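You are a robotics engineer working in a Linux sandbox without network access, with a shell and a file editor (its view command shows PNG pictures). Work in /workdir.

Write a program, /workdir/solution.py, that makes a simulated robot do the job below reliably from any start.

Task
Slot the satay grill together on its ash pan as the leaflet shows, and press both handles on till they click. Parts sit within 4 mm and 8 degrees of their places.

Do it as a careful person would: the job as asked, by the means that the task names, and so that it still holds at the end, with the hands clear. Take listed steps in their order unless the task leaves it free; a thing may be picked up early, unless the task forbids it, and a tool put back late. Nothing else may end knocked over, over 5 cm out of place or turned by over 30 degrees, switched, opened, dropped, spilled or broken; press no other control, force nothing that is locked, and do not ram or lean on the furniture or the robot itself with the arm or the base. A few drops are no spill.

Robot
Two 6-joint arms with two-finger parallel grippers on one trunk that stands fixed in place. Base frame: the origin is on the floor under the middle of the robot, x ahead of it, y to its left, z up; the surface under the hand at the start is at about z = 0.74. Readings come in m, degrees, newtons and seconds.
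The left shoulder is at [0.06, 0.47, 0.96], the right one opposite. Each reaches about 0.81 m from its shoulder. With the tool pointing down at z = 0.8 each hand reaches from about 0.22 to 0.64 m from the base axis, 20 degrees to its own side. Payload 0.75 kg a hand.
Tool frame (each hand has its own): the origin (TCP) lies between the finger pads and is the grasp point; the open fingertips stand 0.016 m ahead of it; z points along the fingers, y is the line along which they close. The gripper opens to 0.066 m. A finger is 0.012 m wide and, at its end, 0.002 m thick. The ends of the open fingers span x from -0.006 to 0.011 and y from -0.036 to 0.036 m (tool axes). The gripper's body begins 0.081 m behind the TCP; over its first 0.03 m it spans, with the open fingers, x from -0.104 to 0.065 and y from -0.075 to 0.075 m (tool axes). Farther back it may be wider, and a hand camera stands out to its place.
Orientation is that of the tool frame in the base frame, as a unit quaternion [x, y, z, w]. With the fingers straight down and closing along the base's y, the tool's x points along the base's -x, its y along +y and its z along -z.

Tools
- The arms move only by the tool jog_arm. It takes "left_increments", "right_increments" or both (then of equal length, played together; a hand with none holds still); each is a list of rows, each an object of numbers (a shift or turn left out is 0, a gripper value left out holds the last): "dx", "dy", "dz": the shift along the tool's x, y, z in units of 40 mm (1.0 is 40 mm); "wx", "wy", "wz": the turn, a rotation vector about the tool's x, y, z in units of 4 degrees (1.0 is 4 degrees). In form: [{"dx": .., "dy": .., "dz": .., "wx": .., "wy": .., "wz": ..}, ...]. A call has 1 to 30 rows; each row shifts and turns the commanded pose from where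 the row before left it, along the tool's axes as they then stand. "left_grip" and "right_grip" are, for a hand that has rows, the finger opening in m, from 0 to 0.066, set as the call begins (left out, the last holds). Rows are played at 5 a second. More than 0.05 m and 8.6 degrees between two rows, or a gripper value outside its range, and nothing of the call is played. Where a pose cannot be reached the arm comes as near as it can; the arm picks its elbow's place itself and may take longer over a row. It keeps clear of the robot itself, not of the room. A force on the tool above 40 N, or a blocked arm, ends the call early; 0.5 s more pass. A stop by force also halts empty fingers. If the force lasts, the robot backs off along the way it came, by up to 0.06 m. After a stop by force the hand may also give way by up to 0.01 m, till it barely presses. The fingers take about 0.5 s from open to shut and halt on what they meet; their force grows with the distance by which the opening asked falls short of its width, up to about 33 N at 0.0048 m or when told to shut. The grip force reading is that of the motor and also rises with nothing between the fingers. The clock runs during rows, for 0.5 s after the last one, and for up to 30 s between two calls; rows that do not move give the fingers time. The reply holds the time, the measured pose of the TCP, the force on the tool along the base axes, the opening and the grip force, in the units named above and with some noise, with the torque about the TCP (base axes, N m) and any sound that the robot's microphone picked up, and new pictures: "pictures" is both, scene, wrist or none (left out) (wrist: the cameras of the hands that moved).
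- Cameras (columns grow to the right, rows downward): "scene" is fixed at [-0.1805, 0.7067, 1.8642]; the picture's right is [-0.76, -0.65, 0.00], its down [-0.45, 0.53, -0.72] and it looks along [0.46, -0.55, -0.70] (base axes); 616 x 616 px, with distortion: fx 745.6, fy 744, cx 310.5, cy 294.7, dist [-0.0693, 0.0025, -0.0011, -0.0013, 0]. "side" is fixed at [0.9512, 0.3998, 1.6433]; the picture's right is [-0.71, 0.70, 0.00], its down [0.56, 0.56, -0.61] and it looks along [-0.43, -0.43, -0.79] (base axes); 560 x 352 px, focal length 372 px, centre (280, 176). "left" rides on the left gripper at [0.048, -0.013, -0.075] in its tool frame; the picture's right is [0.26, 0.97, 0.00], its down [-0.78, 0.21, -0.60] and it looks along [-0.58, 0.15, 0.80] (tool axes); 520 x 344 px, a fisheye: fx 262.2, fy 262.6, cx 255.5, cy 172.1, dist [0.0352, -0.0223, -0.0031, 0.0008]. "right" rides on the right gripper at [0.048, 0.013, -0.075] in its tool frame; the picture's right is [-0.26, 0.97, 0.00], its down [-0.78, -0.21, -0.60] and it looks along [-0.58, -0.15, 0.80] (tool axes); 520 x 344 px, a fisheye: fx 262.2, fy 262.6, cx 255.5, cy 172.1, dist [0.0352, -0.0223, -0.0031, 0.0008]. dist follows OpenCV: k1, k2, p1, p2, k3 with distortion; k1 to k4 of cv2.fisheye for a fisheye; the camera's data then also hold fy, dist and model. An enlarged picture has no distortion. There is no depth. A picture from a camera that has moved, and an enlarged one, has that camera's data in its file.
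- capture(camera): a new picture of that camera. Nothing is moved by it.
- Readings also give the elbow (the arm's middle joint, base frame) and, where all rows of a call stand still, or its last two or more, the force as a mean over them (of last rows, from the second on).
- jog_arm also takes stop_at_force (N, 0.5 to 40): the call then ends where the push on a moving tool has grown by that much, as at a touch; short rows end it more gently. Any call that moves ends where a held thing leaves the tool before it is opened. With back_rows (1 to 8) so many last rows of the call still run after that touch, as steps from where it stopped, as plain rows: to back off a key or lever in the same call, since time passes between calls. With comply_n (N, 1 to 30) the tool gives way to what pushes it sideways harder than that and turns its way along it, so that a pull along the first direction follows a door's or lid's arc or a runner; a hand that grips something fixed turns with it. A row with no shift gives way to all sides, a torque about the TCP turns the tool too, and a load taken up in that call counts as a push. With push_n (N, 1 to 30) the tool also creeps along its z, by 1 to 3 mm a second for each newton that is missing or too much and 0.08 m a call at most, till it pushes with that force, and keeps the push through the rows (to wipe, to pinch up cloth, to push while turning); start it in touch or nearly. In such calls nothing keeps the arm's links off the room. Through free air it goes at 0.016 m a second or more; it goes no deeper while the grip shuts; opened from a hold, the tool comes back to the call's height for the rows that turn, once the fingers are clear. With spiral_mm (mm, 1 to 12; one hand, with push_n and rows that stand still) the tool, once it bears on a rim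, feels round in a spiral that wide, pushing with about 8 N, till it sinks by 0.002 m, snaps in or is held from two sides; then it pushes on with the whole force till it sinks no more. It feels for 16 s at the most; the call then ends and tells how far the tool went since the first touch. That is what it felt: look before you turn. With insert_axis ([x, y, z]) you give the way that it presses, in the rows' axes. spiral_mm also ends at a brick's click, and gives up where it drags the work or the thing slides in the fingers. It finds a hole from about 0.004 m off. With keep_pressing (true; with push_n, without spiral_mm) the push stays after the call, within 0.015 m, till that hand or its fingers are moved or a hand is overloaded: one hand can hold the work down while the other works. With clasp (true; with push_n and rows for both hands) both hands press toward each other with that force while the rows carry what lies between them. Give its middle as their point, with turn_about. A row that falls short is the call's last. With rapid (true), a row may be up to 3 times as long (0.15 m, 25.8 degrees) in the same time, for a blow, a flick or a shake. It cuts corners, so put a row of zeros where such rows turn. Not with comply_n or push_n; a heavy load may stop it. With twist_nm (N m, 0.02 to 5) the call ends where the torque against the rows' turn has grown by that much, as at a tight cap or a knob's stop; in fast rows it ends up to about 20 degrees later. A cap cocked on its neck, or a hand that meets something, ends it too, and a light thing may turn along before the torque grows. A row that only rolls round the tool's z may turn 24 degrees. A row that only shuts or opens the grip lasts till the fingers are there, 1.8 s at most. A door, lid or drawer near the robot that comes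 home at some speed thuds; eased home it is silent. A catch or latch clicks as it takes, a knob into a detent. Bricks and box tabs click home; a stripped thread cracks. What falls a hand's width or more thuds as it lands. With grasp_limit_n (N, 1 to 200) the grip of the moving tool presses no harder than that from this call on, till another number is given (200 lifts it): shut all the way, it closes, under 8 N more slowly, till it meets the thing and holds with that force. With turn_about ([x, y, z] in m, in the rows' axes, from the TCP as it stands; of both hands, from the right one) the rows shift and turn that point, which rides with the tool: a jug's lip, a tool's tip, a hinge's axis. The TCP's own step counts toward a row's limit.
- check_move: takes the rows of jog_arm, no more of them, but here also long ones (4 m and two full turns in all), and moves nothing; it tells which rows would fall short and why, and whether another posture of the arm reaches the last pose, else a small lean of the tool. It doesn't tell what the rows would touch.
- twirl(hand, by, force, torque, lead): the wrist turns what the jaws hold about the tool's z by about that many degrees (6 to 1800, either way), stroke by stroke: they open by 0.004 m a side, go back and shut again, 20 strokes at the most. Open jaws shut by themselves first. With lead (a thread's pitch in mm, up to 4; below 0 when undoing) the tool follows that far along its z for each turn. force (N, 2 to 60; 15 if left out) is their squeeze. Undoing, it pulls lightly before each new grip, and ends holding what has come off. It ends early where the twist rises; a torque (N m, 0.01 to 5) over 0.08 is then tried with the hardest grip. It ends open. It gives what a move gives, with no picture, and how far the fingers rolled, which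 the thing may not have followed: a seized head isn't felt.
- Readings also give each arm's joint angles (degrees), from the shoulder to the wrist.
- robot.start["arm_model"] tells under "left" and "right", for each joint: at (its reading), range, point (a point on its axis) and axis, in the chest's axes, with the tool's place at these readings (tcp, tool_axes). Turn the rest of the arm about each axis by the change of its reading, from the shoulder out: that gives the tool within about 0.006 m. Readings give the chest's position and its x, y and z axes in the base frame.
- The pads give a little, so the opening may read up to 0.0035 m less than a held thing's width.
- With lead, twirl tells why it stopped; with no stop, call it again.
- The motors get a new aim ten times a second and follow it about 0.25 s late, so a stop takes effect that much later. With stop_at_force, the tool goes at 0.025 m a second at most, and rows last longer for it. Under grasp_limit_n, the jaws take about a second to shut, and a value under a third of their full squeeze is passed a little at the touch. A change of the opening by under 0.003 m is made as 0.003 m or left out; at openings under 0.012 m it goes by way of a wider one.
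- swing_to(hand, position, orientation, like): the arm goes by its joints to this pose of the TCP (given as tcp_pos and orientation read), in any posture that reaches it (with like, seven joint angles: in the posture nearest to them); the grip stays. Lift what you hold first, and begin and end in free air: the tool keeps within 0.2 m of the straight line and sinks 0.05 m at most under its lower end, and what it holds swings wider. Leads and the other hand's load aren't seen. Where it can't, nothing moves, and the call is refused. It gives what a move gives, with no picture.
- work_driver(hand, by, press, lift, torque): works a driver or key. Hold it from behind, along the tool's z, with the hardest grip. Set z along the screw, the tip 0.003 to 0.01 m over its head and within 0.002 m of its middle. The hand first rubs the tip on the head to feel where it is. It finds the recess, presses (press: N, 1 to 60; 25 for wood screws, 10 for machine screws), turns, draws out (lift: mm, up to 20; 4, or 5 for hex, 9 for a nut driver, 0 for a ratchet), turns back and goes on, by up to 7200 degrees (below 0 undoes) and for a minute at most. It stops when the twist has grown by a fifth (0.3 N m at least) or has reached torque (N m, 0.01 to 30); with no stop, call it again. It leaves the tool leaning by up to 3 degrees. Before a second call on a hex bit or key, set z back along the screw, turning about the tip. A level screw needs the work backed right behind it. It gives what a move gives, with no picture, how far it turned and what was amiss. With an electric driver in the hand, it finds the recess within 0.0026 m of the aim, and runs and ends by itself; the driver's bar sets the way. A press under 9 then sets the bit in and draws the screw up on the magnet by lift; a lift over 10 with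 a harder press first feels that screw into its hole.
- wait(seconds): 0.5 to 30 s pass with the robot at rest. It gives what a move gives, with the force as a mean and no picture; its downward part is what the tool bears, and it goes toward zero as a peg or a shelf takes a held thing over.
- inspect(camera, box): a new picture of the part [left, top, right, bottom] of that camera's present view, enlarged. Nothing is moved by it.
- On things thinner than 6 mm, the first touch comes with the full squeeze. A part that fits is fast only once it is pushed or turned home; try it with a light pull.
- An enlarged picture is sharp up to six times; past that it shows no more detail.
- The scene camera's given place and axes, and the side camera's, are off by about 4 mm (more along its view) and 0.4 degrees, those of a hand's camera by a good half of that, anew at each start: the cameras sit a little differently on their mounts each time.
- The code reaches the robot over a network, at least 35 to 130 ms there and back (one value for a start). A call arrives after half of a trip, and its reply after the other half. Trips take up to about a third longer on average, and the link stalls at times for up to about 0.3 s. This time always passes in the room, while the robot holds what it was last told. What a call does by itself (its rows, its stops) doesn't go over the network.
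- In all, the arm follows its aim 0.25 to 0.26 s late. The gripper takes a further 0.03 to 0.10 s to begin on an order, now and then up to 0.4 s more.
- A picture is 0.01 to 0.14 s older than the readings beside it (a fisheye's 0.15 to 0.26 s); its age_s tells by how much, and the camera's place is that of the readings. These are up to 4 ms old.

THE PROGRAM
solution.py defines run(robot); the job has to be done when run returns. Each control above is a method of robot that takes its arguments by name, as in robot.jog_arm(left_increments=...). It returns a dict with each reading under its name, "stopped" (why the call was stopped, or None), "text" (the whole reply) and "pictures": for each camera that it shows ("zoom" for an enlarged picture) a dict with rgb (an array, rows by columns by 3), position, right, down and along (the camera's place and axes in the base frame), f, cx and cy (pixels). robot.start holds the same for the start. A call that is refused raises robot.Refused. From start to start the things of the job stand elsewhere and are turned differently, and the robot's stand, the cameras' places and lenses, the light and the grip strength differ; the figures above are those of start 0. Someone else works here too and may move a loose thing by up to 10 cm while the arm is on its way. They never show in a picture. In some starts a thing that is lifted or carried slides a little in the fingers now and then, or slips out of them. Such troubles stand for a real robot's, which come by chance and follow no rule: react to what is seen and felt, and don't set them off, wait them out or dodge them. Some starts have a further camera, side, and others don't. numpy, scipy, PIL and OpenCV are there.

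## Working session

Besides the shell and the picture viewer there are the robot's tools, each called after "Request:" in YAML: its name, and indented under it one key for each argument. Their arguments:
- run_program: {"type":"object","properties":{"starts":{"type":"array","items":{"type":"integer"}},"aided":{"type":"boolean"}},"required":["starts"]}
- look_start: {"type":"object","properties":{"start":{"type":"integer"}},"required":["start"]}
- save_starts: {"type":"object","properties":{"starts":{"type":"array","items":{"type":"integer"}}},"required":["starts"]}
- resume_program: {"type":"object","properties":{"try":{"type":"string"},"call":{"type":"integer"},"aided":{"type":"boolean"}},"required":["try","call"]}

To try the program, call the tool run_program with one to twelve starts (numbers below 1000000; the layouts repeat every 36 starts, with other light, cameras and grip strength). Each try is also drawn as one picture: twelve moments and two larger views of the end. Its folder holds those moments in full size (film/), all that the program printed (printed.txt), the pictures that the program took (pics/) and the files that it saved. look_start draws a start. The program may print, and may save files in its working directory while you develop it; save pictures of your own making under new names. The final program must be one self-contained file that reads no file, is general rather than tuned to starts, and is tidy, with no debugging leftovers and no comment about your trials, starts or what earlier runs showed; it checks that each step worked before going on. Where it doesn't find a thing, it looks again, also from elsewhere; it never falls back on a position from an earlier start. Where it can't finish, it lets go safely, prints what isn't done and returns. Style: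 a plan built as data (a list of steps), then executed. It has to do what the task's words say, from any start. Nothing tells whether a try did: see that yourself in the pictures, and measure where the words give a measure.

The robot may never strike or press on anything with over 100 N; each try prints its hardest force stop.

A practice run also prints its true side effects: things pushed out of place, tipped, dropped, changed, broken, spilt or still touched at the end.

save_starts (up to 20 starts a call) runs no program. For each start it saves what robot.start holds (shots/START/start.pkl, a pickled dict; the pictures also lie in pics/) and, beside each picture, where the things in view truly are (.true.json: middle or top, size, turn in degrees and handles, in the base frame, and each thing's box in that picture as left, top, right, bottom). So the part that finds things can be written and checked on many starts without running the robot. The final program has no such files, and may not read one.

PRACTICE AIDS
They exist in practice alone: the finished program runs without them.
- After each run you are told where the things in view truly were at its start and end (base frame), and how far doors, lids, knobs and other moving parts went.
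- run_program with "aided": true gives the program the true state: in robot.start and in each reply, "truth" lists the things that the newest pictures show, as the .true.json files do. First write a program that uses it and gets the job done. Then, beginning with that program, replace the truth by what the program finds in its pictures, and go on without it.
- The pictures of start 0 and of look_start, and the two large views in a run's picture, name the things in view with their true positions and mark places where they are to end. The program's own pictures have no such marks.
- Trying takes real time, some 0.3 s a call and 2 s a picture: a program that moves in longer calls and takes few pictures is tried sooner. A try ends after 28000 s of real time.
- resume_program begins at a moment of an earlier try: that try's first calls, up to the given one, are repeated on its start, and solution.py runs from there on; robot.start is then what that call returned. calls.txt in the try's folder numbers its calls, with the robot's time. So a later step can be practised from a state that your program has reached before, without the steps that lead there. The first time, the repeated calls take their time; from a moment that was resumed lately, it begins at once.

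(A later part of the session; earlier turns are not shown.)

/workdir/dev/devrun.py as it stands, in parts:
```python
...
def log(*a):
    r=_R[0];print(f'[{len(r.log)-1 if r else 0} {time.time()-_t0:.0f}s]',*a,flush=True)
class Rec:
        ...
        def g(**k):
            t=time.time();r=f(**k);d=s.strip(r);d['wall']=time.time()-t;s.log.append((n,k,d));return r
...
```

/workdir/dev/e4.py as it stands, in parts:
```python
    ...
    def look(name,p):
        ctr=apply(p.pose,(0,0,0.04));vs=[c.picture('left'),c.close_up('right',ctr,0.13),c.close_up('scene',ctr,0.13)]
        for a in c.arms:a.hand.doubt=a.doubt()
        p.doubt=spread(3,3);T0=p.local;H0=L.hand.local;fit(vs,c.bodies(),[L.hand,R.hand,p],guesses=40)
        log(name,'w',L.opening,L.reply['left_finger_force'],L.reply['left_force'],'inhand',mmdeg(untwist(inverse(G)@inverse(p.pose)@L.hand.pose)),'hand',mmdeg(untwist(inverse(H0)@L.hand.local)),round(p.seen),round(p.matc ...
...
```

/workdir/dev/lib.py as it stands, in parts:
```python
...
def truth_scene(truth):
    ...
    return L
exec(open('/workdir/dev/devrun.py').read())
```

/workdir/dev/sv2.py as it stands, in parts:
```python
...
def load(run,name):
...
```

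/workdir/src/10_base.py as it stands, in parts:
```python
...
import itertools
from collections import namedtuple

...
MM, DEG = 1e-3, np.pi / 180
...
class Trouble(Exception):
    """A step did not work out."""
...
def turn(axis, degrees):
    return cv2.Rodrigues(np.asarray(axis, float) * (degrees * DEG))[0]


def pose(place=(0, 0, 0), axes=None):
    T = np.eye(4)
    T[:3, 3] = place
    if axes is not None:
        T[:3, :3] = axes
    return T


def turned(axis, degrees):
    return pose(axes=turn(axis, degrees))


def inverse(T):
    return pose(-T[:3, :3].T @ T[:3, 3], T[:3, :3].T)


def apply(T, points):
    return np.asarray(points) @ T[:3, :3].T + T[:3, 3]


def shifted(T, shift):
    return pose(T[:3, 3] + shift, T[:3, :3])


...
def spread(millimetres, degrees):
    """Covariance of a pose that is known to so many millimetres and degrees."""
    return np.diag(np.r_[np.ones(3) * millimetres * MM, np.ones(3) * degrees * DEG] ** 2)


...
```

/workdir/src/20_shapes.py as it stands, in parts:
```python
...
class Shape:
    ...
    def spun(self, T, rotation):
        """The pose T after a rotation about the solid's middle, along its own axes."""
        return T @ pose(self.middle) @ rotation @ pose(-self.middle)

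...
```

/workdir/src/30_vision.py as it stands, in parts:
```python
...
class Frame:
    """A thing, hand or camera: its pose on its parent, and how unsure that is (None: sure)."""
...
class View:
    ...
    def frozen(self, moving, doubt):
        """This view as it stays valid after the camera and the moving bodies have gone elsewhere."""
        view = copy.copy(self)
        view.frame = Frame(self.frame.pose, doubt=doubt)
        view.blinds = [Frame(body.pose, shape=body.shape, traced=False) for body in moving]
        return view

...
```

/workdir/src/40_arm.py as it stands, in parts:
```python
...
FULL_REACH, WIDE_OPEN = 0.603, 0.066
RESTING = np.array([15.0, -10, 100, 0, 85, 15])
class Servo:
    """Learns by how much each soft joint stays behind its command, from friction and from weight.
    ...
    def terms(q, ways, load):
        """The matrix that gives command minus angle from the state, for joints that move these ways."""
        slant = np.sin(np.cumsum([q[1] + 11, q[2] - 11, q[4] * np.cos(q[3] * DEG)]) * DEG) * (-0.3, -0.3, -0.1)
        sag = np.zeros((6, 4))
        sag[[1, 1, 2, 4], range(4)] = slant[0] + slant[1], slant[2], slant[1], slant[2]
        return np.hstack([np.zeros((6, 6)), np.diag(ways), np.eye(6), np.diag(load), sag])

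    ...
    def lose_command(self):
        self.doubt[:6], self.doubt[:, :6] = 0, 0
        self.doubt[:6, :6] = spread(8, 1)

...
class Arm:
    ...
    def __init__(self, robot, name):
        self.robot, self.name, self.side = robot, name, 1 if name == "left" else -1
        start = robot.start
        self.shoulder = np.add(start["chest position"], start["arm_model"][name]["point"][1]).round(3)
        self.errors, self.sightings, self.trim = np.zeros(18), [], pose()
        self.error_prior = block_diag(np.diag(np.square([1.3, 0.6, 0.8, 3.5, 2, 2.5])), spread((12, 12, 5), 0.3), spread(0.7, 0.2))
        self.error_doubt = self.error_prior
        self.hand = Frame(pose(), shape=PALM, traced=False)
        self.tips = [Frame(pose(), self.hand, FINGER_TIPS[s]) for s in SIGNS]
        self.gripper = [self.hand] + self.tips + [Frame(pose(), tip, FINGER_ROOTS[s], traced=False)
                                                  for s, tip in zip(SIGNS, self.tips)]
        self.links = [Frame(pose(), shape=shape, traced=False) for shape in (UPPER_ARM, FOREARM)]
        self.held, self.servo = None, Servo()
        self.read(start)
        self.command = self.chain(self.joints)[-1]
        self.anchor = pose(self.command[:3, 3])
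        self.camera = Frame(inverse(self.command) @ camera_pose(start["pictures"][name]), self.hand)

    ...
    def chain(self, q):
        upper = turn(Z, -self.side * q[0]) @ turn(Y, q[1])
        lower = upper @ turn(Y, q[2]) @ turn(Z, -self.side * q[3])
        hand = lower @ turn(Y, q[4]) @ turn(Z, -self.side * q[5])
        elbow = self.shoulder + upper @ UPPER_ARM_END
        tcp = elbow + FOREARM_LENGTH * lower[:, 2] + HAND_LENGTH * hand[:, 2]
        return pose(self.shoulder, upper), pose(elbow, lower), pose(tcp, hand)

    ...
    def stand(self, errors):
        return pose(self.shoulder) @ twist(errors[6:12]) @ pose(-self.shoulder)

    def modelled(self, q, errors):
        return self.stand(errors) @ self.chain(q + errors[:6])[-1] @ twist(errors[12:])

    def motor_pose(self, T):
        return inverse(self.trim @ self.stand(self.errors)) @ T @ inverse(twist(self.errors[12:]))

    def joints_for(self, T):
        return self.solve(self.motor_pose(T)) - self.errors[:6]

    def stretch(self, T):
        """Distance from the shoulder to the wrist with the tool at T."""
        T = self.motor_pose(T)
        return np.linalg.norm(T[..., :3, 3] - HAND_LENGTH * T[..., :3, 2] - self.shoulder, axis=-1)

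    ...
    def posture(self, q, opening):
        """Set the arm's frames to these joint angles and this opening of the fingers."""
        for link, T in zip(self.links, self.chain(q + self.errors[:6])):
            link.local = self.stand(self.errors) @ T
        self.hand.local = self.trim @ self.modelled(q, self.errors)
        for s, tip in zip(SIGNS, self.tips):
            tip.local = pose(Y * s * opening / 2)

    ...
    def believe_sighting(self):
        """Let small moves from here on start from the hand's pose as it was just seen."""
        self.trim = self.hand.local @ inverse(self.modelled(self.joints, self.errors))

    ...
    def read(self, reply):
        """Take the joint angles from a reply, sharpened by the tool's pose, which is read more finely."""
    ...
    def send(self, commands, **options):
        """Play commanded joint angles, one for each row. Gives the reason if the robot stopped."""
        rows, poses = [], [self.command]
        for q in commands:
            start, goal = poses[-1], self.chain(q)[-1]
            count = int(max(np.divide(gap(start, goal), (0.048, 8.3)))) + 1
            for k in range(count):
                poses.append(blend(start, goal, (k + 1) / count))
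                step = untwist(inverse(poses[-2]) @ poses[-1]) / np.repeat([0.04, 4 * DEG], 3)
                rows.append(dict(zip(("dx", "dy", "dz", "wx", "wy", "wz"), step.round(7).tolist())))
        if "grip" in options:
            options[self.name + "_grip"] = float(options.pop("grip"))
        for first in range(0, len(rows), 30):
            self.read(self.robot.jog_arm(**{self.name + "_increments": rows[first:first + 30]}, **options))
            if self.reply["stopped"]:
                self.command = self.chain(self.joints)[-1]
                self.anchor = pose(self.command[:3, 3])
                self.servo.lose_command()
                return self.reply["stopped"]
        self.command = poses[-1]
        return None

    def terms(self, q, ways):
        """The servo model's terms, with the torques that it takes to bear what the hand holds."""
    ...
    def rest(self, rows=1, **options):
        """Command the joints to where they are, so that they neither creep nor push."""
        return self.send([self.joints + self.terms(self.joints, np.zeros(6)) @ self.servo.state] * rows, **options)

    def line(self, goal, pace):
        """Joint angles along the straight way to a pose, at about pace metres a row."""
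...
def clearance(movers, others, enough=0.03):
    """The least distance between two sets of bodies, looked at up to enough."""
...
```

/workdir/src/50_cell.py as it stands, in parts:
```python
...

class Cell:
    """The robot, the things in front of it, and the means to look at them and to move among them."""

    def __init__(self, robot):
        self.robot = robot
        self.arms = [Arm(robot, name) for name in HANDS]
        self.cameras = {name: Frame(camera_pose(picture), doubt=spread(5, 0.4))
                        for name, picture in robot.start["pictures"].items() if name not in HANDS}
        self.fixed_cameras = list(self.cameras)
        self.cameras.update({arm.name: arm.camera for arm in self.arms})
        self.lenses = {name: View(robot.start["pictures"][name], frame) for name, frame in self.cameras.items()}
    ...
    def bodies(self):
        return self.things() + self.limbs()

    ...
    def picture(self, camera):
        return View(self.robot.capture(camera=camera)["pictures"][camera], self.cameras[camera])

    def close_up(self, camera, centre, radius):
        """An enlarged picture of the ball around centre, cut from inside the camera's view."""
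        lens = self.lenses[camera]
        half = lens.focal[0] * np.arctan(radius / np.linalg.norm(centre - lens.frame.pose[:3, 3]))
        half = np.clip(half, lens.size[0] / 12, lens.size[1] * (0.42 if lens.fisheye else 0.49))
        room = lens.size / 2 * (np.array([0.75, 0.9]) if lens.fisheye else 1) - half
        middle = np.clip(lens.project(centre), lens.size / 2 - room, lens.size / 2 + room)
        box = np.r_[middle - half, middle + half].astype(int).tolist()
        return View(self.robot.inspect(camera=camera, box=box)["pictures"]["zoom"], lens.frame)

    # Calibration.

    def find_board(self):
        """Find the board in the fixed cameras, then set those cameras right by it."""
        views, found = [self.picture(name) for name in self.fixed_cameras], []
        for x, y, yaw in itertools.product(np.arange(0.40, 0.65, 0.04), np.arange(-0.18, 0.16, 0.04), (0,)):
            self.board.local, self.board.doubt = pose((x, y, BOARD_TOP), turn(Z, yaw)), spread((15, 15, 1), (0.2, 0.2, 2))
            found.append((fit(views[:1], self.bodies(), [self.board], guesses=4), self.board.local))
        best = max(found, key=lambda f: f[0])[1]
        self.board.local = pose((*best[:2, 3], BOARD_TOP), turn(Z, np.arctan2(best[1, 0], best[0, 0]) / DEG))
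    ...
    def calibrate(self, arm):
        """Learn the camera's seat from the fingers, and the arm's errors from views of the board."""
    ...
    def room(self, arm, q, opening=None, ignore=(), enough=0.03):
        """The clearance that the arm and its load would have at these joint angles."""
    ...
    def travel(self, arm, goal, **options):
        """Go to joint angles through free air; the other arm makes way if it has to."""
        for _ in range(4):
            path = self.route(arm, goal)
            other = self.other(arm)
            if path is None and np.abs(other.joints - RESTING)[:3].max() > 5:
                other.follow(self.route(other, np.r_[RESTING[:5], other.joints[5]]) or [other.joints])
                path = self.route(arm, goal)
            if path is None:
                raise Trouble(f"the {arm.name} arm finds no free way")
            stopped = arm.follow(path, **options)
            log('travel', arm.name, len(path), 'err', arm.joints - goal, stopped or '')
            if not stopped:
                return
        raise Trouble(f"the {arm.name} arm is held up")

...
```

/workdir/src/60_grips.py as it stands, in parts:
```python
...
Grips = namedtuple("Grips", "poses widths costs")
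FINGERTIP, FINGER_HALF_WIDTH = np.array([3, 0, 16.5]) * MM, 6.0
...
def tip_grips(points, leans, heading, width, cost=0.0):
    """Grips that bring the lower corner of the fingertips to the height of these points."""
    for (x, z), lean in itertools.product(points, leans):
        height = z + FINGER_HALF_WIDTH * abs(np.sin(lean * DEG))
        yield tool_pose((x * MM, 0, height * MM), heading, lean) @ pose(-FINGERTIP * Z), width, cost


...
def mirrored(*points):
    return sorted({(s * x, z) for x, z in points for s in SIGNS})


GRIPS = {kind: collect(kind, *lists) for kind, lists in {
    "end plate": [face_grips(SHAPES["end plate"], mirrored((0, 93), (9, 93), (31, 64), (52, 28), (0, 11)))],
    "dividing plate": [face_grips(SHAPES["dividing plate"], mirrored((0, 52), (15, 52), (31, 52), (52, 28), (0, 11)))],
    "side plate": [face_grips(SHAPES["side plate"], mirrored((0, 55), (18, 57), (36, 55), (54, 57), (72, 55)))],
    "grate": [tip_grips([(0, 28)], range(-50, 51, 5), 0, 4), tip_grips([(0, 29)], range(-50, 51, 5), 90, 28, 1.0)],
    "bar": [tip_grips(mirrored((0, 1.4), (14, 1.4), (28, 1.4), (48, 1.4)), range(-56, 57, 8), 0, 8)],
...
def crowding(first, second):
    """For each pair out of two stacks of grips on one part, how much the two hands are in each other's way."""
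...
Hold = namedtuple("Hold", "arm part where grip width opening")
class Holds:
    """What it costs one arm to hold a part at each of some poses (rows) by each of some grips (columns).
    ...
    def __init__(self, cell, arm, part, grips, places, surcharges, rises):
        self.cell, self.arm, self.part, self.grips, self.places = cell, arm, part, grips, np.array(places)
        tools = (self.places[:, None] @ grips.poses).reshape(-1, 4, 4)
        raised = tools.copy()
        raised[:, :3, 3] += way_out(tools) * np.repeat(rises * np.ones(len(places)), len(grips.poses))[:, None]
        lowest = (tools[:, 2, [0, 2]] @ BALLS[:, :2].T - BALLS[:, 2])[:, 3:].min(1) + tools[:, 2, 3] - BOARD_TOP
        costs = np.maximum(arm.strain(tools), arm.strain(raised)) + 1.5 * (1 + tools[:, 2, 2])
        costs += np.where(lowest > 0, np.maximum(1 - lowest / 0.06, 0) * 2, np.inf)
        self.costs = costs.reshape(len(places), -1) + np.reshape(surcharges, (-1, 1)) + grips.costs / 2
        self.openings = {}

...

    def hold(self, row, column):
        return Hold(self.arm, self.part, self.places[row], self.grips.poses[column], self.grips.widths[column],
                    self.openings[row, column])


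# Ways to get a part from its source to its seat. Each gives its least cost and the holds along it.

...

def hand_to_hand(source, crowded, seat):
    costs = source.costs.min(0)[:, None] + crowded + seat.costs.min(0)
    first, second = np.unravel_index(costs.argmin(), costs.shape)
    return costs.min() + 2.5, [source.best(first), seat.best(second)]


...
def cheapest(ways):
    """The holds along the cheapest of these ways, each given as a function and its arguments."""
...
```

```bash
cd /workdir; python3 -c "
import json
for t in json.load(open('shots/0/pics/000_scene.true.json'))['things']: print({k:v for k,v in t.items() if k not in ('box',)})
" | cut -c1-330; grep -a -m1 -A3 'closed' runs/006_start0/printed.txt | cut -c1-600
```

```text
{'name': 'end plate', 'centre': [0.44, 0.18, 0.802], 'size': [0.003, 0.125, 0.104], 'yaw': -90.0, 'tilt': 0, 'foot_top_z': [0.75, 0.854]}
{'name': 'end plate', 'centre': [0.44, 0.32, 0.802], 'size': [0.003, 0.125, 0.104], 'yaw': -90.0, 'tilt': 0, 'foot_top_z': [0.75, 0.854]}
{'name': 'dividing plate', 'centre': [0.44, 0.25, 0.781], 'size': [0.003, 0.125, 0.062], 'yaw': -90.0, 'tilt': 0, 'foot_top_z': [0.75, 0.812]}
{'name': 'side plate', 'centre': [0.622, 0.265, 0.784], 'size': [0.232, 0.003, 0.068], 'yaw': -90.0, 'tilt': 0, 'foot_top_z': [0.75, 0.818]}
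{'name': 'side plate', 'centre': [0.562, 0.265, 0.784], 'size': [0.232, 0.003, 0.068], 'yaw': -90.0, 'tilt': 0, 'foot_top_z': [0.75, 0.818]}
{'name': 'charcoal grate', 'centre': [0.598, -0.24, 0.773], 'size': [0.094, 0.088, 0.047], 'yaw': -90.0, 'tilt': 0, 'foot_top_z': [0.75, 0.797]}
{'name': 'charcoal grate', 'centre': [0.684, -0.38, 0.769], 'size': [0.094, 0.088, 0.047], 'yaw': -121.0, 'tilt': 7, 'foot_top_z': [0.74, 0.797]}
{'name': 'grill bar', 'centre': [0.444, -0.193, 0.754], 'size': [0.008, 0.124, 0.008], 'yaw': -90.0, 'tilt': 0, 'foot_top_z': [0.75, 0.758]}
{'name': 'grill bar', 'centre': [0.444, -0.231, 0.754], 'size': [0.008, 0.124, 0.008], 'yaw': -90.0, 'tilt': 0, 'foot_top_z': [0.75, 0.758]}
{'name': 'grill bar', 'centre': [0.339, -0.202, 0.746], 'size': [0.008, 0.124, 0.008], 'yaw': -5.0, 'tilt': 51, 'foot_top_z': [0.74, 0.751]}
{'name': 'grill bar', 'centre': [0.444, -0.307, 0.754], 'size': [0.008, 0.124, 0.008], 'yaw': -90.0, 'tilt': 0, 'foot_top_z': [0.75, 0.758]}
{'name': 'grill bar', 'centre': [0.444, -0.345, 0.754], 'size': [0.008, 0.124, 0.008], 'yaw': -90.0, 'tilt': 0, 'foot_top_z': [0.75, 0.758]}
{'name': 'wooden handle', 'centre': [0.479, -0.429, 0.762], 'size': [0.022, 0.06, 0.024], 'yaw': 98.0, 'tilt': 0, 'foot_top_z': [0.75, 0.774]}
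{'name': 'wooden handle', 'centre': [0.361, -0.412, 0.762], 'size': [0.022, 0.06, 0.024], 'yaw': -125.0, 'tilt': 0, 'foot_top_z': [0.75, 0.774]}
{'name': 'ash pan', 'centre': [0.525, -0.025, 0.76], 'size': [0.244, 0.132, 0.02], 'yaw': -90.0, 'tilt': 0, 'foot_top_z': [0.75, 0.77]}
{'name': 'grill kitting board', 'centre': [0.51, -0.025, 0.753], 'size': [0.86, 0.32, 0.026], 'yaw': -90.0, 'tilt': 0, 'foot_top_z': [0.74, 0.766]}
[50 79s] closed w 0.0025 32.5 [-2.3, 3.9, 0.4] inhand [-0.26  0.15 -0.63  0.21 -0.1  -0.11] hand [ 0.44  0.01  0.17  0.01  0.2  -0.04] 41 0.89
[50 79s] t: 65.9
left_tcp_pos: [0.4427, 0.1849, 0.8442]
left_orientation: [0.054, 0.985, 0.024, 0.164]
```

```bash
cd /workdir; python3 - <<'EOF'
import re
def sub(f,a,b,n=1):
    s=open(f).read(); assert a in s,(f,a); open(f,'w').write(s.replace(a,b,n))
# ---- arm: drop detection, stillness
f='src/40_arm.py'
sub(f,"        self.held, self.servo = None, Servo()\n","        self.held, self.held_width, self.servo, self.still = None, 0, Servo(), True\n")
sub(f,'''            if self.reply["stopped"]:
                self.command = self.chain(self.joints)[-1]
                self.anchor = pose(self.command[:3, 3])
                self.servo.lose_command()
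                return self.reply["stopped"]
        self.command = poses[-1]
        return None
''','''            self.command, self.still = poses[-1], False
            if 'sound' in self.reply['text'] or self.reply['stopped']: log('REPLY', self.reply['stopped'], [l for l in self.reply['text'].split('\\n') if not l.startswith(('left_', 'right_', 'chest', 't:'))], self.reply[self.name + '_force'])
            if self.reply["stopped"]:
                self.command = self.chain(self.joints)[-1]
                self.anchor = pose(self.command[:3, 3])
                self.servo.lose_command()
                break
        if self.held and self.opening < 0.4 * self.held_width:
            raise Trouble(f"the {self.held.kind} slipped out of the {self.name} hand")
        return self.reply["stopped"]
''')
sub(f,'''        return self.send([self.joints + self.terms(self.joints, np.zeros(6)) @ self.servo.state] * rows, **options)
''','''        self.send([self.joints + self.terms(self.joints, np.zeros(6)) @ self.servo.state] * rows, **options)
        self.still = True
''')
# ---- cell
f='src/50_cell.py'
sub(f,'''        """Go to joint angles through free air; the other arm makes way if it has to."""
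''','''        """Go to joint angles through free air; the other arm makes way if it has to."""
        arm.trim = None
''')
f='src/40_arm.py'
sub(f,"np.zeros(18), [], pose()","np.zeros(18), [], None")
sub(f,"inverse(self.trim @ self.stand(self.errors))","inverse(self.trimmed(self.stand(self.errors)))")
sub(f,"self.trim @ self.modelled(q, self.errors)","self.trimmed(self.modelled(q, self.errors))")
sub(f,"    def motor_pose(self, T):","    def trimmed(self, T):\n        return T if self.trim is None else self.trim @ T\n\n    def motor_pose(self, T):")
f='src/50_cell.py'
sub(f,'''    # Calibration.
''','''    def look(self, arms, centre, radius):
        """Pictures of the ball around centre from these hands and from the fixed cameras."""
        for arm in arms:
            if not arm.still:
                arm.rest()
        views = [self.picture(arm.name) if np.linalg.norm(arm.camera.pose[:3, 3] - centre) < 1.6 * radius or arm.held
                 else self.close_up(arm.name, centre, radius) for arm in arms]
        return views + [self.close_up(name, centre, radius).frozen([], FIXED_DOUBT) for name in self.fixed_cameras]

    def measure(self, views, arms, doubts):
        """Fit these hands, and the things whose doubts are given, to fresh views."""
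        lenses = [view.frame for view in views if view.frame.parent is None]
        doubts = {**doubts, **{arm.hand: arm.doubt() for arm in arms}, **{frame: FIXED_DOUBT for frame in lenses}}
        for frame, doubt in doubts.items():
            frame.doubt = doubt
        fit(views, self.bodies(), list(doubts), guesses=24, rounds=4)
        for arm, view in zip(arms, views):
            if arm.trim is None and view.match > 0.6 and view.seen > 40:
                arm.calibrate()
            arm.believe_sighting()

    # Calibration.
''')
sub(f,'''

class Cell:''','''FIXED_DOUBT, HAND_DOUBT = spread(0.7, 0.01), spread(1.5, 0.3)


class Cell:''')
# ---- grips: meetings
f='src/60_grips.py'
sub(f,'''# Ways to get a part''','''class InHand:
    """The hold that an arm already has on a part, as a table with one entry that costs nothing."""

    def __init__(self, arm):
        self.arm, self.costs = arm, np.zeros((1, 1))
        self.grips = Grips(inverse(arm.held.local)[None], np.array([arm.held_width]), np.zeros(1))

    def confirm(self, row, column):
        return True

    def best(self, column):
        return self, 0, column

    def hold(self, row, column):
        return None


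# Poses of a part's middle, from the board's, at which one hand may pass it to the other.
MEETINGS = np.array([pose((x, y, z), turn(Z, yaw) @ turn(X, tilt) @ turn(Y, roll))
                     for x, y, z in ((-0.12, 0, 0.15), (-0.12, 0.08, 0.15), (-0.11, 0.04, 0.23))
                     for yaw in range(0, 360, 20) for tilt in (0, -30, 30) for roll in range(-180, 180, 20)])


class Meetings:
    """What it costs to pass a part from each grip of one arm (rows) to each grip of the other (columns).

    At first only the room for the two hands is counted. A place to meet is sought on demand.
    """

    def __init__(self, cell, part, source, seat):
        self.cell, self.part, self.tables, self.arm = cell, part, (source, seat), seat.arm
        self.places = cell.board.pose @ MEETINGS @ pose(-part.shape.middle)
        self.costs, self.found, self.strains = crowding(source.grips.poses, seat.grips.poses), {}, {}

    def strain(self, table, column):
        if (table, column) not in self.strains:
            tools = self.places @ table.grips.poses[column]
            self.strains[table, column] = table.arm.strain(tools) + np.maximum(0.5 + tools[:, 2, 2], 0) ** 2
        return self.strains[table, column]

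    def confirm(self, row, column):
        if (row, column) in self.found:
            return True
        source, seat = self.tables
        giver, taker = source.arm, seat.arm
        strains = self.strain(source, row) + self.strain(seat, column) + 0.05 * (1 - self.places[:, 2, 2])
        self.found[row, column], surcharge = None, np.inf
        for k in np.argsort(strains)[:8]:
            giver.posture(giver.joints_for(self.places[k] @ source.grips.poses[row]), 0.025)
            things = [thing for thing in self.cell.things() if thing is not self.part]
            free = (clearance(giver.gripper + giver.links + [Frame(self.places[k], shape=self.part.shape)], things) > 0.02
                    and self.cell.room(taker, taker.joints_for(self.places[k] @ seat.grips.poses[column]), 0.025,
                                       [self.part], 7 * MM) > 6 * MM)
            giver.posture(giver.joints, giver.opening)
            if free:
                self.found[row, column], surcharge = self.places[k], strains[k]
                break
        self.costs[row, column] += surcharge
        return False

    def hold(self, row, column):
        grips = self.tables[1].grips
        return Hold(self.arm, self.part, self.found[row, column], grips.poses[column], grips.widths[column],
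                    min(grips.widths[column] + 0.022, WIDE_OPEN))


# Ways to get a part''')
sub(f,'''def hand_to_hand(source, crowded, seat):
    costs = source.costs.min(0)[:, None] + crowded + seat.costs.min(0)
    first, second = np.unravel_index(costs.argmin(), costs.shape)
    return costs.min() + 2.5, [source.best(first), seat.best(second)]''','''def hand_to_hand(source, meetings, seat):
    costs = source.costs.min(0)[:, None] + meetings.costs + seat.costs.min(0)
    first, second = np.unravel_index(costs.argmin(), costs.shape)
    return costs.min() + 2.5, [source.best(first), (meetings, first, second), seat.best(second)]''')
s=open(f).read()
s=re.sub(r"        if cost < 80 and \(not queue.*\n.*\n.*\n","""        entries_by_effort = sorted(entries[::-1], key=lambda entry: isinstance(entry[0], Meetings))
        if cost < 80 and (not queue or cost <= queue[0][0]) and all(t.confirm(*at) for t, *at in entries_by_effort):
            log('way', ways[k][0].__name__, round(cost, 1), describe(entries))
            return [table.hold(*at) for table, *at in entries if not isinstance(table, InHand)]
""",s)
s=s.replace('''
    def hold(self, row, column):
        return None
''','')
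open(f,'w').write(s)
open('dev/devrun.py','a').write('''def describe(entries):
    o=[]
    for t,r,c in entries:
        if isinstance(t,InHand): continue
        h=t.hold(r,c);T=h.where@h.grip;g=h.grip@pose(FINGERTIP*X)
        o.append(f"{h.arm.name[0]}#{r} c{t.costs[r,c]:.1f} lean{np.degrees(np.arccos(-T[2,2])):.0f} at({g[0,3]/MM:.0f},{g[2,3]/MM:.0f}) w{h.width/MM:.0f}/{h.opening/MM:.0f} s{h.arm.stretch(T)/MM:.0f} n{len(getattr(t,'openings',None) or t.found)}")
    return ' | '.join(o)
''')
EOF
cat > dev/ed.py <<'EOF'
def sub(f,a,b,n=1):
    import glob
    if '/' not in f: f=glob.glob(f'/workdir/src/{f}*')[0]
    s=open(f).read(); assert a in s,(f,a); open(f,'w').write(s.replace(a,b,n))
EOF
cat > src/70_plan.py <<'EOF'
# ---------------------------------------------------------------------------- the plan

# A step puts one part at its place on the pan (millimetres, and degrees about the upright).
# It first meets its supports, which are earlier steps, at the height entry above that place.
Step = namedtuple("Step", "name kind place yaw entry supports")
SIDE_FOOT = PAN_FLOOR + SLOT_FLOOR - SIDE_SLOT
TAB_TOP = PAN_FLOOR + SHAPES["end plate"].high[2] / MM
CROSS_PLATES = ("right end plate", "left end plate", "dividing plate")
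SIDE_PLATES = ("far side plate", "near side plate")

PLAN = [
    Step("right end plate", "end plate", (0, -CHANNEL_Y, PAN_FLOOR), 0, 14, ()),
    Step("left end plate", "end plate", (0, CHANNEL_Y, PAN_FLOOR), 0, 14, ()),
    Step("dividing plate", "dividing plate", (0, 0, PAN_FLOOR), 0, 14, ()),
    Step("far side plate", "side plate", (SLOT_X, 0, SIDE_FOOT), 90, 54, CROSS_PLATES),
    Step("near side plate", "side plate", (-SLOT_X, 0, SIDE_FOOT), 90, 54, CROSS_PLATES),
    Step("right grate", "grate", (0, -CHANNEL_Y / 2, PAN_FLOOR), 90, 104, SIDE_PLATES),
    Step("left grate", "grate", (0, CHANNEL_Y / 2, PAN_FLOOR), 90, 104, SIDE_PLATES),
    Step("middle bar", "bar", (0, 0, SIDE_FOOT + NOTCH_FLOOR), 0, 5, SIDE_PLATES),
    Step("inner left bar", "bar", (0, BAR_PITCH, SIDE_FOOT + NOTCH_FLOOR), 0, 5, SIDE_PLATES),
    Step("outer left bar", "bar", (0, 2 * BAR_PITCH, SIDE_FOOT + NOTCH_FLOOR), 0, 5, SIDE_PLATES),
    Step("inner right bar", "bar", (0, -BAR_PITCH, SIDE_FOOT + NOTCH_FLOOR), 0, 5, SIDE_PLATES),
    Step("outer right bar", "bar", (0, -2 * BAR_PITCH, SIDE_FOOT + NOTCH_FLOOR), 0, 5, SIDE_PLATES),
    Step("right handle", "handle", (0, -CHANNEL_Y, TAB_TOP - HANDLE_SLOT), 0, HANDLE_SLOT, ("right end plate",)),
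    Step("left handle", "handle", (0, CHANNEL_Y, TAB_TOP - HANDLE_SLOT), 0, HANDLE_SLOT, ("left end plate",)),
]
STEPS = {step.name: step for step in PLAN}
KIT = Counter(step.kind for step in PLAN)

# Where the arm is too short to set a part right down, it may let it slide the last bit between
# its guides. These are the choices: lean, height above the place, and cost.
RELEASES = {kind: [(0, 0, 0)] for kind in KIT}
RELEASES["side plate"] += [(s * lean, lift, cost) for s in SIGNS
                           for lean, lift, cost in ((3, 12, 4), (6, 22, 7), (9, 25, 10), (12, 27, 16))]
RELEASES["grate"] += [(0, lift, 1 + lift / 4) for lift in (6, 12, 20, 30, 40)]
# Spots on the board where one hand may lay a part down for the other, or for another grip.
SPOTS = [(-112, y) for y in range(-200, 121, 40)] + [(x, y) for x in (-40, 40) for y in (-190, -260)]


def leant(degrees):
    """A plate leant about a line a little above its lower edge."""
    return pose(18 * MM * Z) @ turned(X, degrees) @ pose(-18 * MM * Z)


def unrolled(part):
    """The pose of a bar, rolled about its length till its top looks up."""
    T = part.pose
    return part.shape.spun(T, turned(X, -np.arctan2(T[2, 1], T[2, 2]) / DEG))


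def free_spots(cell, part):
    """Poses in which a part can be laid on the board, clear of all else."""
    others = [thing for thing in cell.parts + [cell.pan] if thing is not part]
    for (x, y), yaw in itertools.product(SPOTS, range(0, 180, 15)):
        T = pose((x * MM, y * MM, 0), turn(Z, yaw))
        ghost = Frame(shifted(T, 4 * MM * Z), cell.board, part.shape)
        if (apply(T, 0.8 * part.shape.box)[:, 0].min() > BOARD.low[0]
                and clearance([ghost], others, 13 * MM) > 12 * MM and clearance([ghost], [cell.board], 4 * MM) > 3.5 * MM):
            yield from (cell.board.pose @ T @ half for half in HALF_TURNS)


def sources(cell, part):
    """The tables of holds by which the arms can take a part where it is."""
    for arm in cell.arms:
        if arm.held is part:
            return [InHand(arm)]
    places, costs = [unrolled(part) if part.kind == "bar" else part.pose], [0]
    if part.kind == "side plate":
        leans = np.arange(-12, 13, 3)
        places, costs = [part.pose @ leant(lean) for lean in leans], np.abs(leans) / 3
    return [Holds(cell, arm, part, GRIPS[part.kind], places, costs, 0.04) for arm in cell.arms]


def choose_way(cell, step, seat, parts):
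    """The holds by which one of these parts is best brought to the step's seat, or None."""
    options = [(seat @ pose(lift * MM * Z) @ leant(lean) @ half, cost, (step.entry - lift + 8) * MM)
               for lean, lift, cost in RELEASES[step.kind] for half in HALF_TURNS]
    starts = [(source, part) for part in parts for source in sources(cell, part) if source.costs.min() < 80]
    if not starts:
        return None
    if len(parts) > 1:
        easiest = cheapest([(directly, source, source) for source, _ in starts])
        return easiest and choose_way(cell, step, seat, [easiest[0].part])
    part, grips, ways = parts[0], GRIPS[step.kind], []
    seats = {arm: Holds(cell, arm, part, grips, *zip(*options)) for arm in cell.arms}
    spots = [] if "plate" in step.kind else list(free_spots(cell, part))
    ups = {arm: Holds(cell, arm, part, grips, spots, 0, 0.04) for arm in cell.arms if spots}
    for source, _ in starts:
        arm, other, held = source.arm, cell.other(source.arm), isinstance(source, InHand)
        ways.append((directly, source, Holds(cell, arm, part, source.grips, *zip(*options)) if held else seats[arm]))
        ways.append((hand_to_hand, source, Meetings(cell, part, source, seats[other]), seats[other]))
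        if spots:
            down = Holds(cell, arm, part, source.grips, spots, 0, 0.04) if held else ups[arm]
            ways += [(by_the_board, source, down, ups[taker], seats[taker]) for taker in cell.arms]
    return cheapest(ways)


EOF
sed -i 's/from collections import namedtuple/from collections import Counter, namedtuple/' src/10_base.py
sed -i 's/np.repeat(rises \* np.ones(len(places))/np.repeat(np.broadcast_to(rises, len(places))/' src/60_grips.py
cat > dev/t9.py <<'EOF'
import sys;sys.path.insert(0,'/workdir/dev')
from lib import *
class Fake:
    def __init__(s,st): s.start=pickle.load(open(f'/workdir/shots/{st}/start.pkl','rb'))
for st in sys.argv[1:]:
    c=Cell(Fake(st));tr=json.load(open(f'/workdir/shots/{st}/pics/000_scene.true.json'))['things'];B=truth_scene(tr);c.board.local=B[0].local;c.parts+=B[8:]
    print('START',st,c.board.local[:2,3])
    for a in c.arms: a.joints=RESTING;a.posture(RESTING,0.066)
    done=[]
    for s in PLAN:
        seat=c.pan.pose@pose(np.array(s.place)*MM,turn(Z,s.yaw));P=[p for p in c.parts if p.kind==s.kind and p not in done]
        if not P: continue
        print(s.name);w=choose_way(c,s,seat,P)
        p=w[0].part if w else P[0];p.parent=None;p.local=seat;done.append(p)
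EOF
python3 dev/t9.py 0 2>&1 | cut -c1-260
```

```text
START 0 [ 0.51 -0.03]
right end plate
[0 0s] way directly 0.3 l#0 c0.2 lean0 at(0,93) w3/25 s420 n24 | l#0 c0.2 lean0 at(0,93) w3/25 s420 n24
[0 0s] way hand_to_hand 4.1 l#0 c0.6 lean30 at(31,64) w3/25 s536 n3 | r#228 c0.1 lean40 at(-31,64) w3/25 s487 n1 | r#0 c0.8 lean40 at(-31,64) w3/25 s460 n5
left end plate
[0 0s] way directly 0.5 l#0 c0.3 lean20 at(0,93) w3/25 s541 n10 | l#1 c0.3 lean20 at(0,93) w3/25 s563 n18
dividing plate
[0 1s] way hand_to_hand 4.1 l#0 c0.6 lean40 at(-31,52) w3/25 s313 n5 | r#72 c0.1 lean40 at(31,52) w3/25 s528 n1 | r#1 c0.9 lean40 at(31,52) w3/25 s539 n10
far side plate
[0 1s] way directly 0.3 l#4 c0.2 lean0 at(0,55) w3/25 s545 n11 | l#4 c0.2 lean0 at(0,55) w3/25 s545 n11
[0 1s] way hand_to_hand 9.7 l#4 c0.9 lean30 at(36,55) w3/25 s507 n2 | r#187 c0.3 lean50 at(-18,57) w3/25 s473 n1 | r#2 c6.1 lean50 at(-18,57) w3/25 s572 n78
near side plate
[0 1s] way directly 1.8 l#4 c0.9 lean30 at(18,57) w3/25 s570 n2 | l#0 c0.9 lean30 at(18,57) w3/25 s567 n5
right grate
[0 2s] way directly 10.9 r#0 c0.8 lean25 at(-0,46) w28/50 s505 n1 | r#9 c10.1 lean25 at(-0,46) w28/42 s548 n265
middle bar
[0 2s] way directly 0.3 r#0 c0.2 lean0 at(-0,18) w8/30 s407 n26 | r#0 c0.2 lean0 at(-0,18) w8/30 s407 n26
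[0 2s] way directly 1.1 r#0 c0.7 lean24 at(35,19) w8/30 s518 n1 | r#1 c0.4 lean24 at(35,19) w8/30 s570 n3
inner left bar
[0 3s] way directly 0.3 r#0 c0.2 lean0 at(-0,18) w8/30 s420 n35 | r#0 c0.2 lean0 at(-0,18) w8/30 s420 n35
[0 3s] way directly 2.4 r#0 c1.8 lean40 at(-39,18) w8/30 s276 n1 | r#0 c0.7 lean40 at(-39,18) w8/30 s570 n2
outer left bar
[0 3s] way directly 0.3 r#0 c0.2 lean0 at(-14,18) w8/30 s443 n54 | r#0 c0.2 lean0 at(-14,18) w8/30 s443 n54
[0 5s] way hand_to_hand 3.7 r#0 c0.4 lean16 at(-53,19) w8/30 s363 n6 | l#19 c0.1 lean40 at(39,18) w8/30 s504 n1 | l#1 c0.6 lean40 at(39,18) w8/30 s519 n70
inner right bar
[0 5s] way directly 0.6 r#0 c0.3 lean16 at(-33,19) w8/30 s408 n6 | r#0 c0.3 lean16 at(-33,19) w8/30 s566 n14
right handle
[0 5s] way directly 0.3 r#0 c0.2 lean0 at(-0,22) w22/44 s309 n10 | r#0 c0.2 lean0 at(-0,22) w22/44 s309 n10
[0 5s] way directly 0.4 r#0 c0.2 lean12 at(3,23) w22/44 s337 n6 | r#1 c0.2 lean12 at(3,23) w22/44 s556 n9
left handle
[0 6s] way by_the_board 3.5 r#0 c0.2 lean6 at(2,23) w22/44 s402 n5 | r#142 c0.2 lean6 at(2,23) w22/44 s552 n32 | l#142 c0.3 lean18 at(5,24) w22/44 s548 n91 | l#1 c0.3 lean18 at(5,24) w22/44 s567 n10
```

```bash
cd /workdir; python3 - <<'EOF'
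import sys;sys.path.insert(0,'dev')
from ed import sub
sub('60','''    "grate": [tip_grips([(0, 28)], range(-50, 51, 5), 0, 4), tip_grips([(0, 29)], range(-50, 51, 5), 90, 28, 1.0)],''',
'''    "grate": [tip_grips(mirrored((0, 29), (0, 34), (8, 34)), range(-45, 46, 3), 0, 4),
              tip_grips([(0, 29), (0, 34)], range(-45, 46, 3), 90, 28, 1.0)],''')
sub('60',"            log('way'","            if entries[0][0] is not entries[1][0]: log('way'")
EOF
python3 - <<'EOF'
import json
for s in range(18):
    tr=json.load(open(f'/workdir/shots/{s}/pics/000_scene.true.json'))['things']
    print(s,[t['centre'][:2] for t in tr if 'board' in t['name']],end='; ')
EOF
echo; python3 dev/t9.py 0 3 7 2>&1 | grep -v -i -A0 'xx' | paste -sd' ' | sed 's/\(START\|right \|left end\|left g\|left h\|divid\|far \|near \|middle\|inner\|outer\)/\n\1/g' | grep -v bar | cut -c1-230
```

```text
0 [[0.51, -0.025]]; 1 [[0.51, -0.025]]; 2 [[0.51, -0.025]]; 3 [[0.56, -0.025]]; 4 [[0.56, -0.025]]; 5 [[0.51, -0.025]]; 6 [[0.56, -0.025]]; 7 [[0.46, -0.075]]; 8 [[0.46, -0.075]]; 9 [[0.51, -0.025]]; 10 [[0.46, -0.025]]; 11 [[0.51, -0.025]]; 12 [[0.51, -0.025]]; 13 [[0.51, -0.025]]; 14 [[0.51, -0.025]]; 15 [[0.46, -0.025]]; 16 [[0.51, -0.025]]; 17 [[0.51, -0.025]]; 

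START 0 [ 0.51 -0.03] 
right end plate [0 0s] way hand_to_hand 4.1 l#0 c0.6 lean30 at(31,64) w3/25 s536 n3 | r#228 c0.1 lean40 at(-31,64) w3/25 s487 n1 | r#0 c0.8 lean40 at(-31,64) w3/25 s460 n5 
left end plate [0 0s] way directly 0.5 l#0 c0.3 lean20 at(0,93) w3/25 s541 n10 | l#1 c0.3 lean20 at(0,93) w3/25 s563 n18 
dividing plate [0 1s] way hand_to_hand 4.1 l#0 c0.6 lean40 at(-31,52) w3/25 s313 n5 | r#72 c0.1 lean40 at(31,52) w3/25 s528 n1 | r#1 c0.9 lean40 at(31,52) w3/25 s539 n10 
far side plate [0 1s] way hand_to_hand 9.7 l#4 c0.9 lean30 at(36,55) w3/25 s507 n2 | r#187 c0.3 lean50 at(-18,57) w3/25 s473 n1 | r#2 c6.1 lean50 at(-18,57) w3/25 s572 n78 
near side plate [0 1s] way directly 1.8 l#4 c0.9 lean30 at(18,57) w3/25 s570 n2 | l#0 c0.9 lean30 at(18,57) w3/25 s567 n5 
right grate [0 3s] way directly 7.4 r#0 c0.4 lean18 at(-3,52) w4/26 s566 n1 | r#1 c7.0 lean18 at(-3,52) w4/26 s577 n734 
inner 
right handle [0 7s] way directly 0.4 r#0 c0.2 lean12 at(3,23) w22/44 s337 n6 | r#1 c0.2 lean12 at(3,23) w22/44 s556 n9 
left handle [0 7s] way by_the_board 3.5 r#0 c0.2 lean6 at(2,23) w22/44 s402 n5 | r#142 c0.2 lean6 at(2,23) w22/44 s552 n32 | l#142 c0.3 lean18 at(5,24) w22/44 s548 n91 | l#1 c0.3 lean18 at(5,24) w22/44 s567 n10 
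START 3 [ 0.56 -0.03] 
right end plate [0 7s] way hand_to_hand 4.2 l#0 c0.6 lean20 at(31,64) w3/25 s554 n4 | r#230 c0.3 lean50 at(-31,64) w3/25 s546 n1 | r#0 c0.9 lean50 at(-31,64) w3/25 s480 n10 
left end plate [0 7s] way directly 0.8 l#0 c0.4 lean30 at(-9,93) w3/25 s434 n2 | l#0 c0.4 lean30 at(-9,93) w3/25 s568 n8 
dividing plate [0 7s] way hand_to_hand 5.0 l#0 c0.5 lean20 at(-31,52) w3/25 s396 n2 | r#69 c0.3 lean50 at(31,52) w3/25 s548 n1 | r#1 c1.8 lean50 at(31,52) w3/25 s556 n3 
far side plate [0 8s] way hand_to_hand 20.1 l#4 c0.6 lean20 at(18,57) w3/25 s565 n4 | r#158 c0.2 lean40 at(-72,55) w3/25 s492 n1 | r#6 c16.9 lean41 at(-72,55) w3/25 s589 n19 
near side plate [0 8s] way hand_to_hand 9.8 l#0 c6.3 lean32 at(54,57) w3/25 s570 n3 | r#217 c0.3 lean40 at(-18,57) w3/25 s534 n1 | r#0 c0.7 lean40 at(-18,57) w3/25 s555 n9 
right grate [0 9s] way directly 10.7 r#0 c1.0 lean33 at(-0,51) w28/50 s527 n2 | r#9 c9.7 lean33 at(-0,51) w28/50 s564 n462 
left grate [0 10s] way by_the_board 18.1 r#0 c0.8 lean21 at(-0,52) w28/50 s558 n9 | r#7 c0.8 lean21 at(-0,52) w28/50 s545 n20 | l#7 c1.6 lean45 at(-0,50) w28/50 s549 n6 | l#9 c12.4 lean45 at(-0,50) w28/50 s575 n120 
inner 
outer 
right handle [0 13s] way directly 0.7 r#0 c0.2 lean18 at(5,24) w22/44 s435 n1 | r#1 c0.5 lean18 at(5,24) w22/44 s572 n1 
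START 7 [ 0.46 -0.07] 
right end plate [0 13s] way hand_to_hand 4.1 l#0 c0.8 lean40 at(-31,64) w3/25 s261 n9 | r#53 c0.1 lean30 at(31,64) w3/25 s420 n1 | r#1 c0.6 lean30 at(31,64) w3/25 s409 n15 
left end plate [0 13s] way directly 0.5 l#0 c0.3 lean20 at(9,93) w3/25 s533 n8 | l#1 c0.3 lean20 at(9,93) w3/25 s566 n20 
dividing plate [0 13s] way hand_to_hand 4.0 l#0 c0.5 lean30 at(-31,52) w3/25 s334 n6 | r#71 c0.1 lean40 at(31,52) w3/25 s561 n1 | r#1 c0.8 lean40 at(31,52) w3/25 s469 n15 
far side plate [0 13s] way hand_to_hand 4.4 l#4 c1.0 lean40 at(36,55) w3/25 s461 n2 | r#185 c0.2 lean40 at(-18,57) w3/25 s562 n1 | r#0 c0.7 lean40 at(-18,57) w3/25 s524 n12 
near side plate [0 14s] way directly 1.4 l#4 c0.4 lean30 at(18,57) w3/25 s531 n3 | l#0 c1.0 lean30 at(18,57) w3/25 s568 n7 
right grate [0 14s] way directly 0.6 r#0 c0.2 lean0 at(-0,46) w4/26 s517 n18 | r#0 c0.4 lean0 at(-0,46) w4/26 s539 n91 
inner 
outer 
right handle [0 18s] way directly 0.3 r#0 c0.2 lean6 at(-2,23) w22/44 s292 n6 | r#0 c0.2 lean6 at(-2,23) w22/44 s505 n24
```

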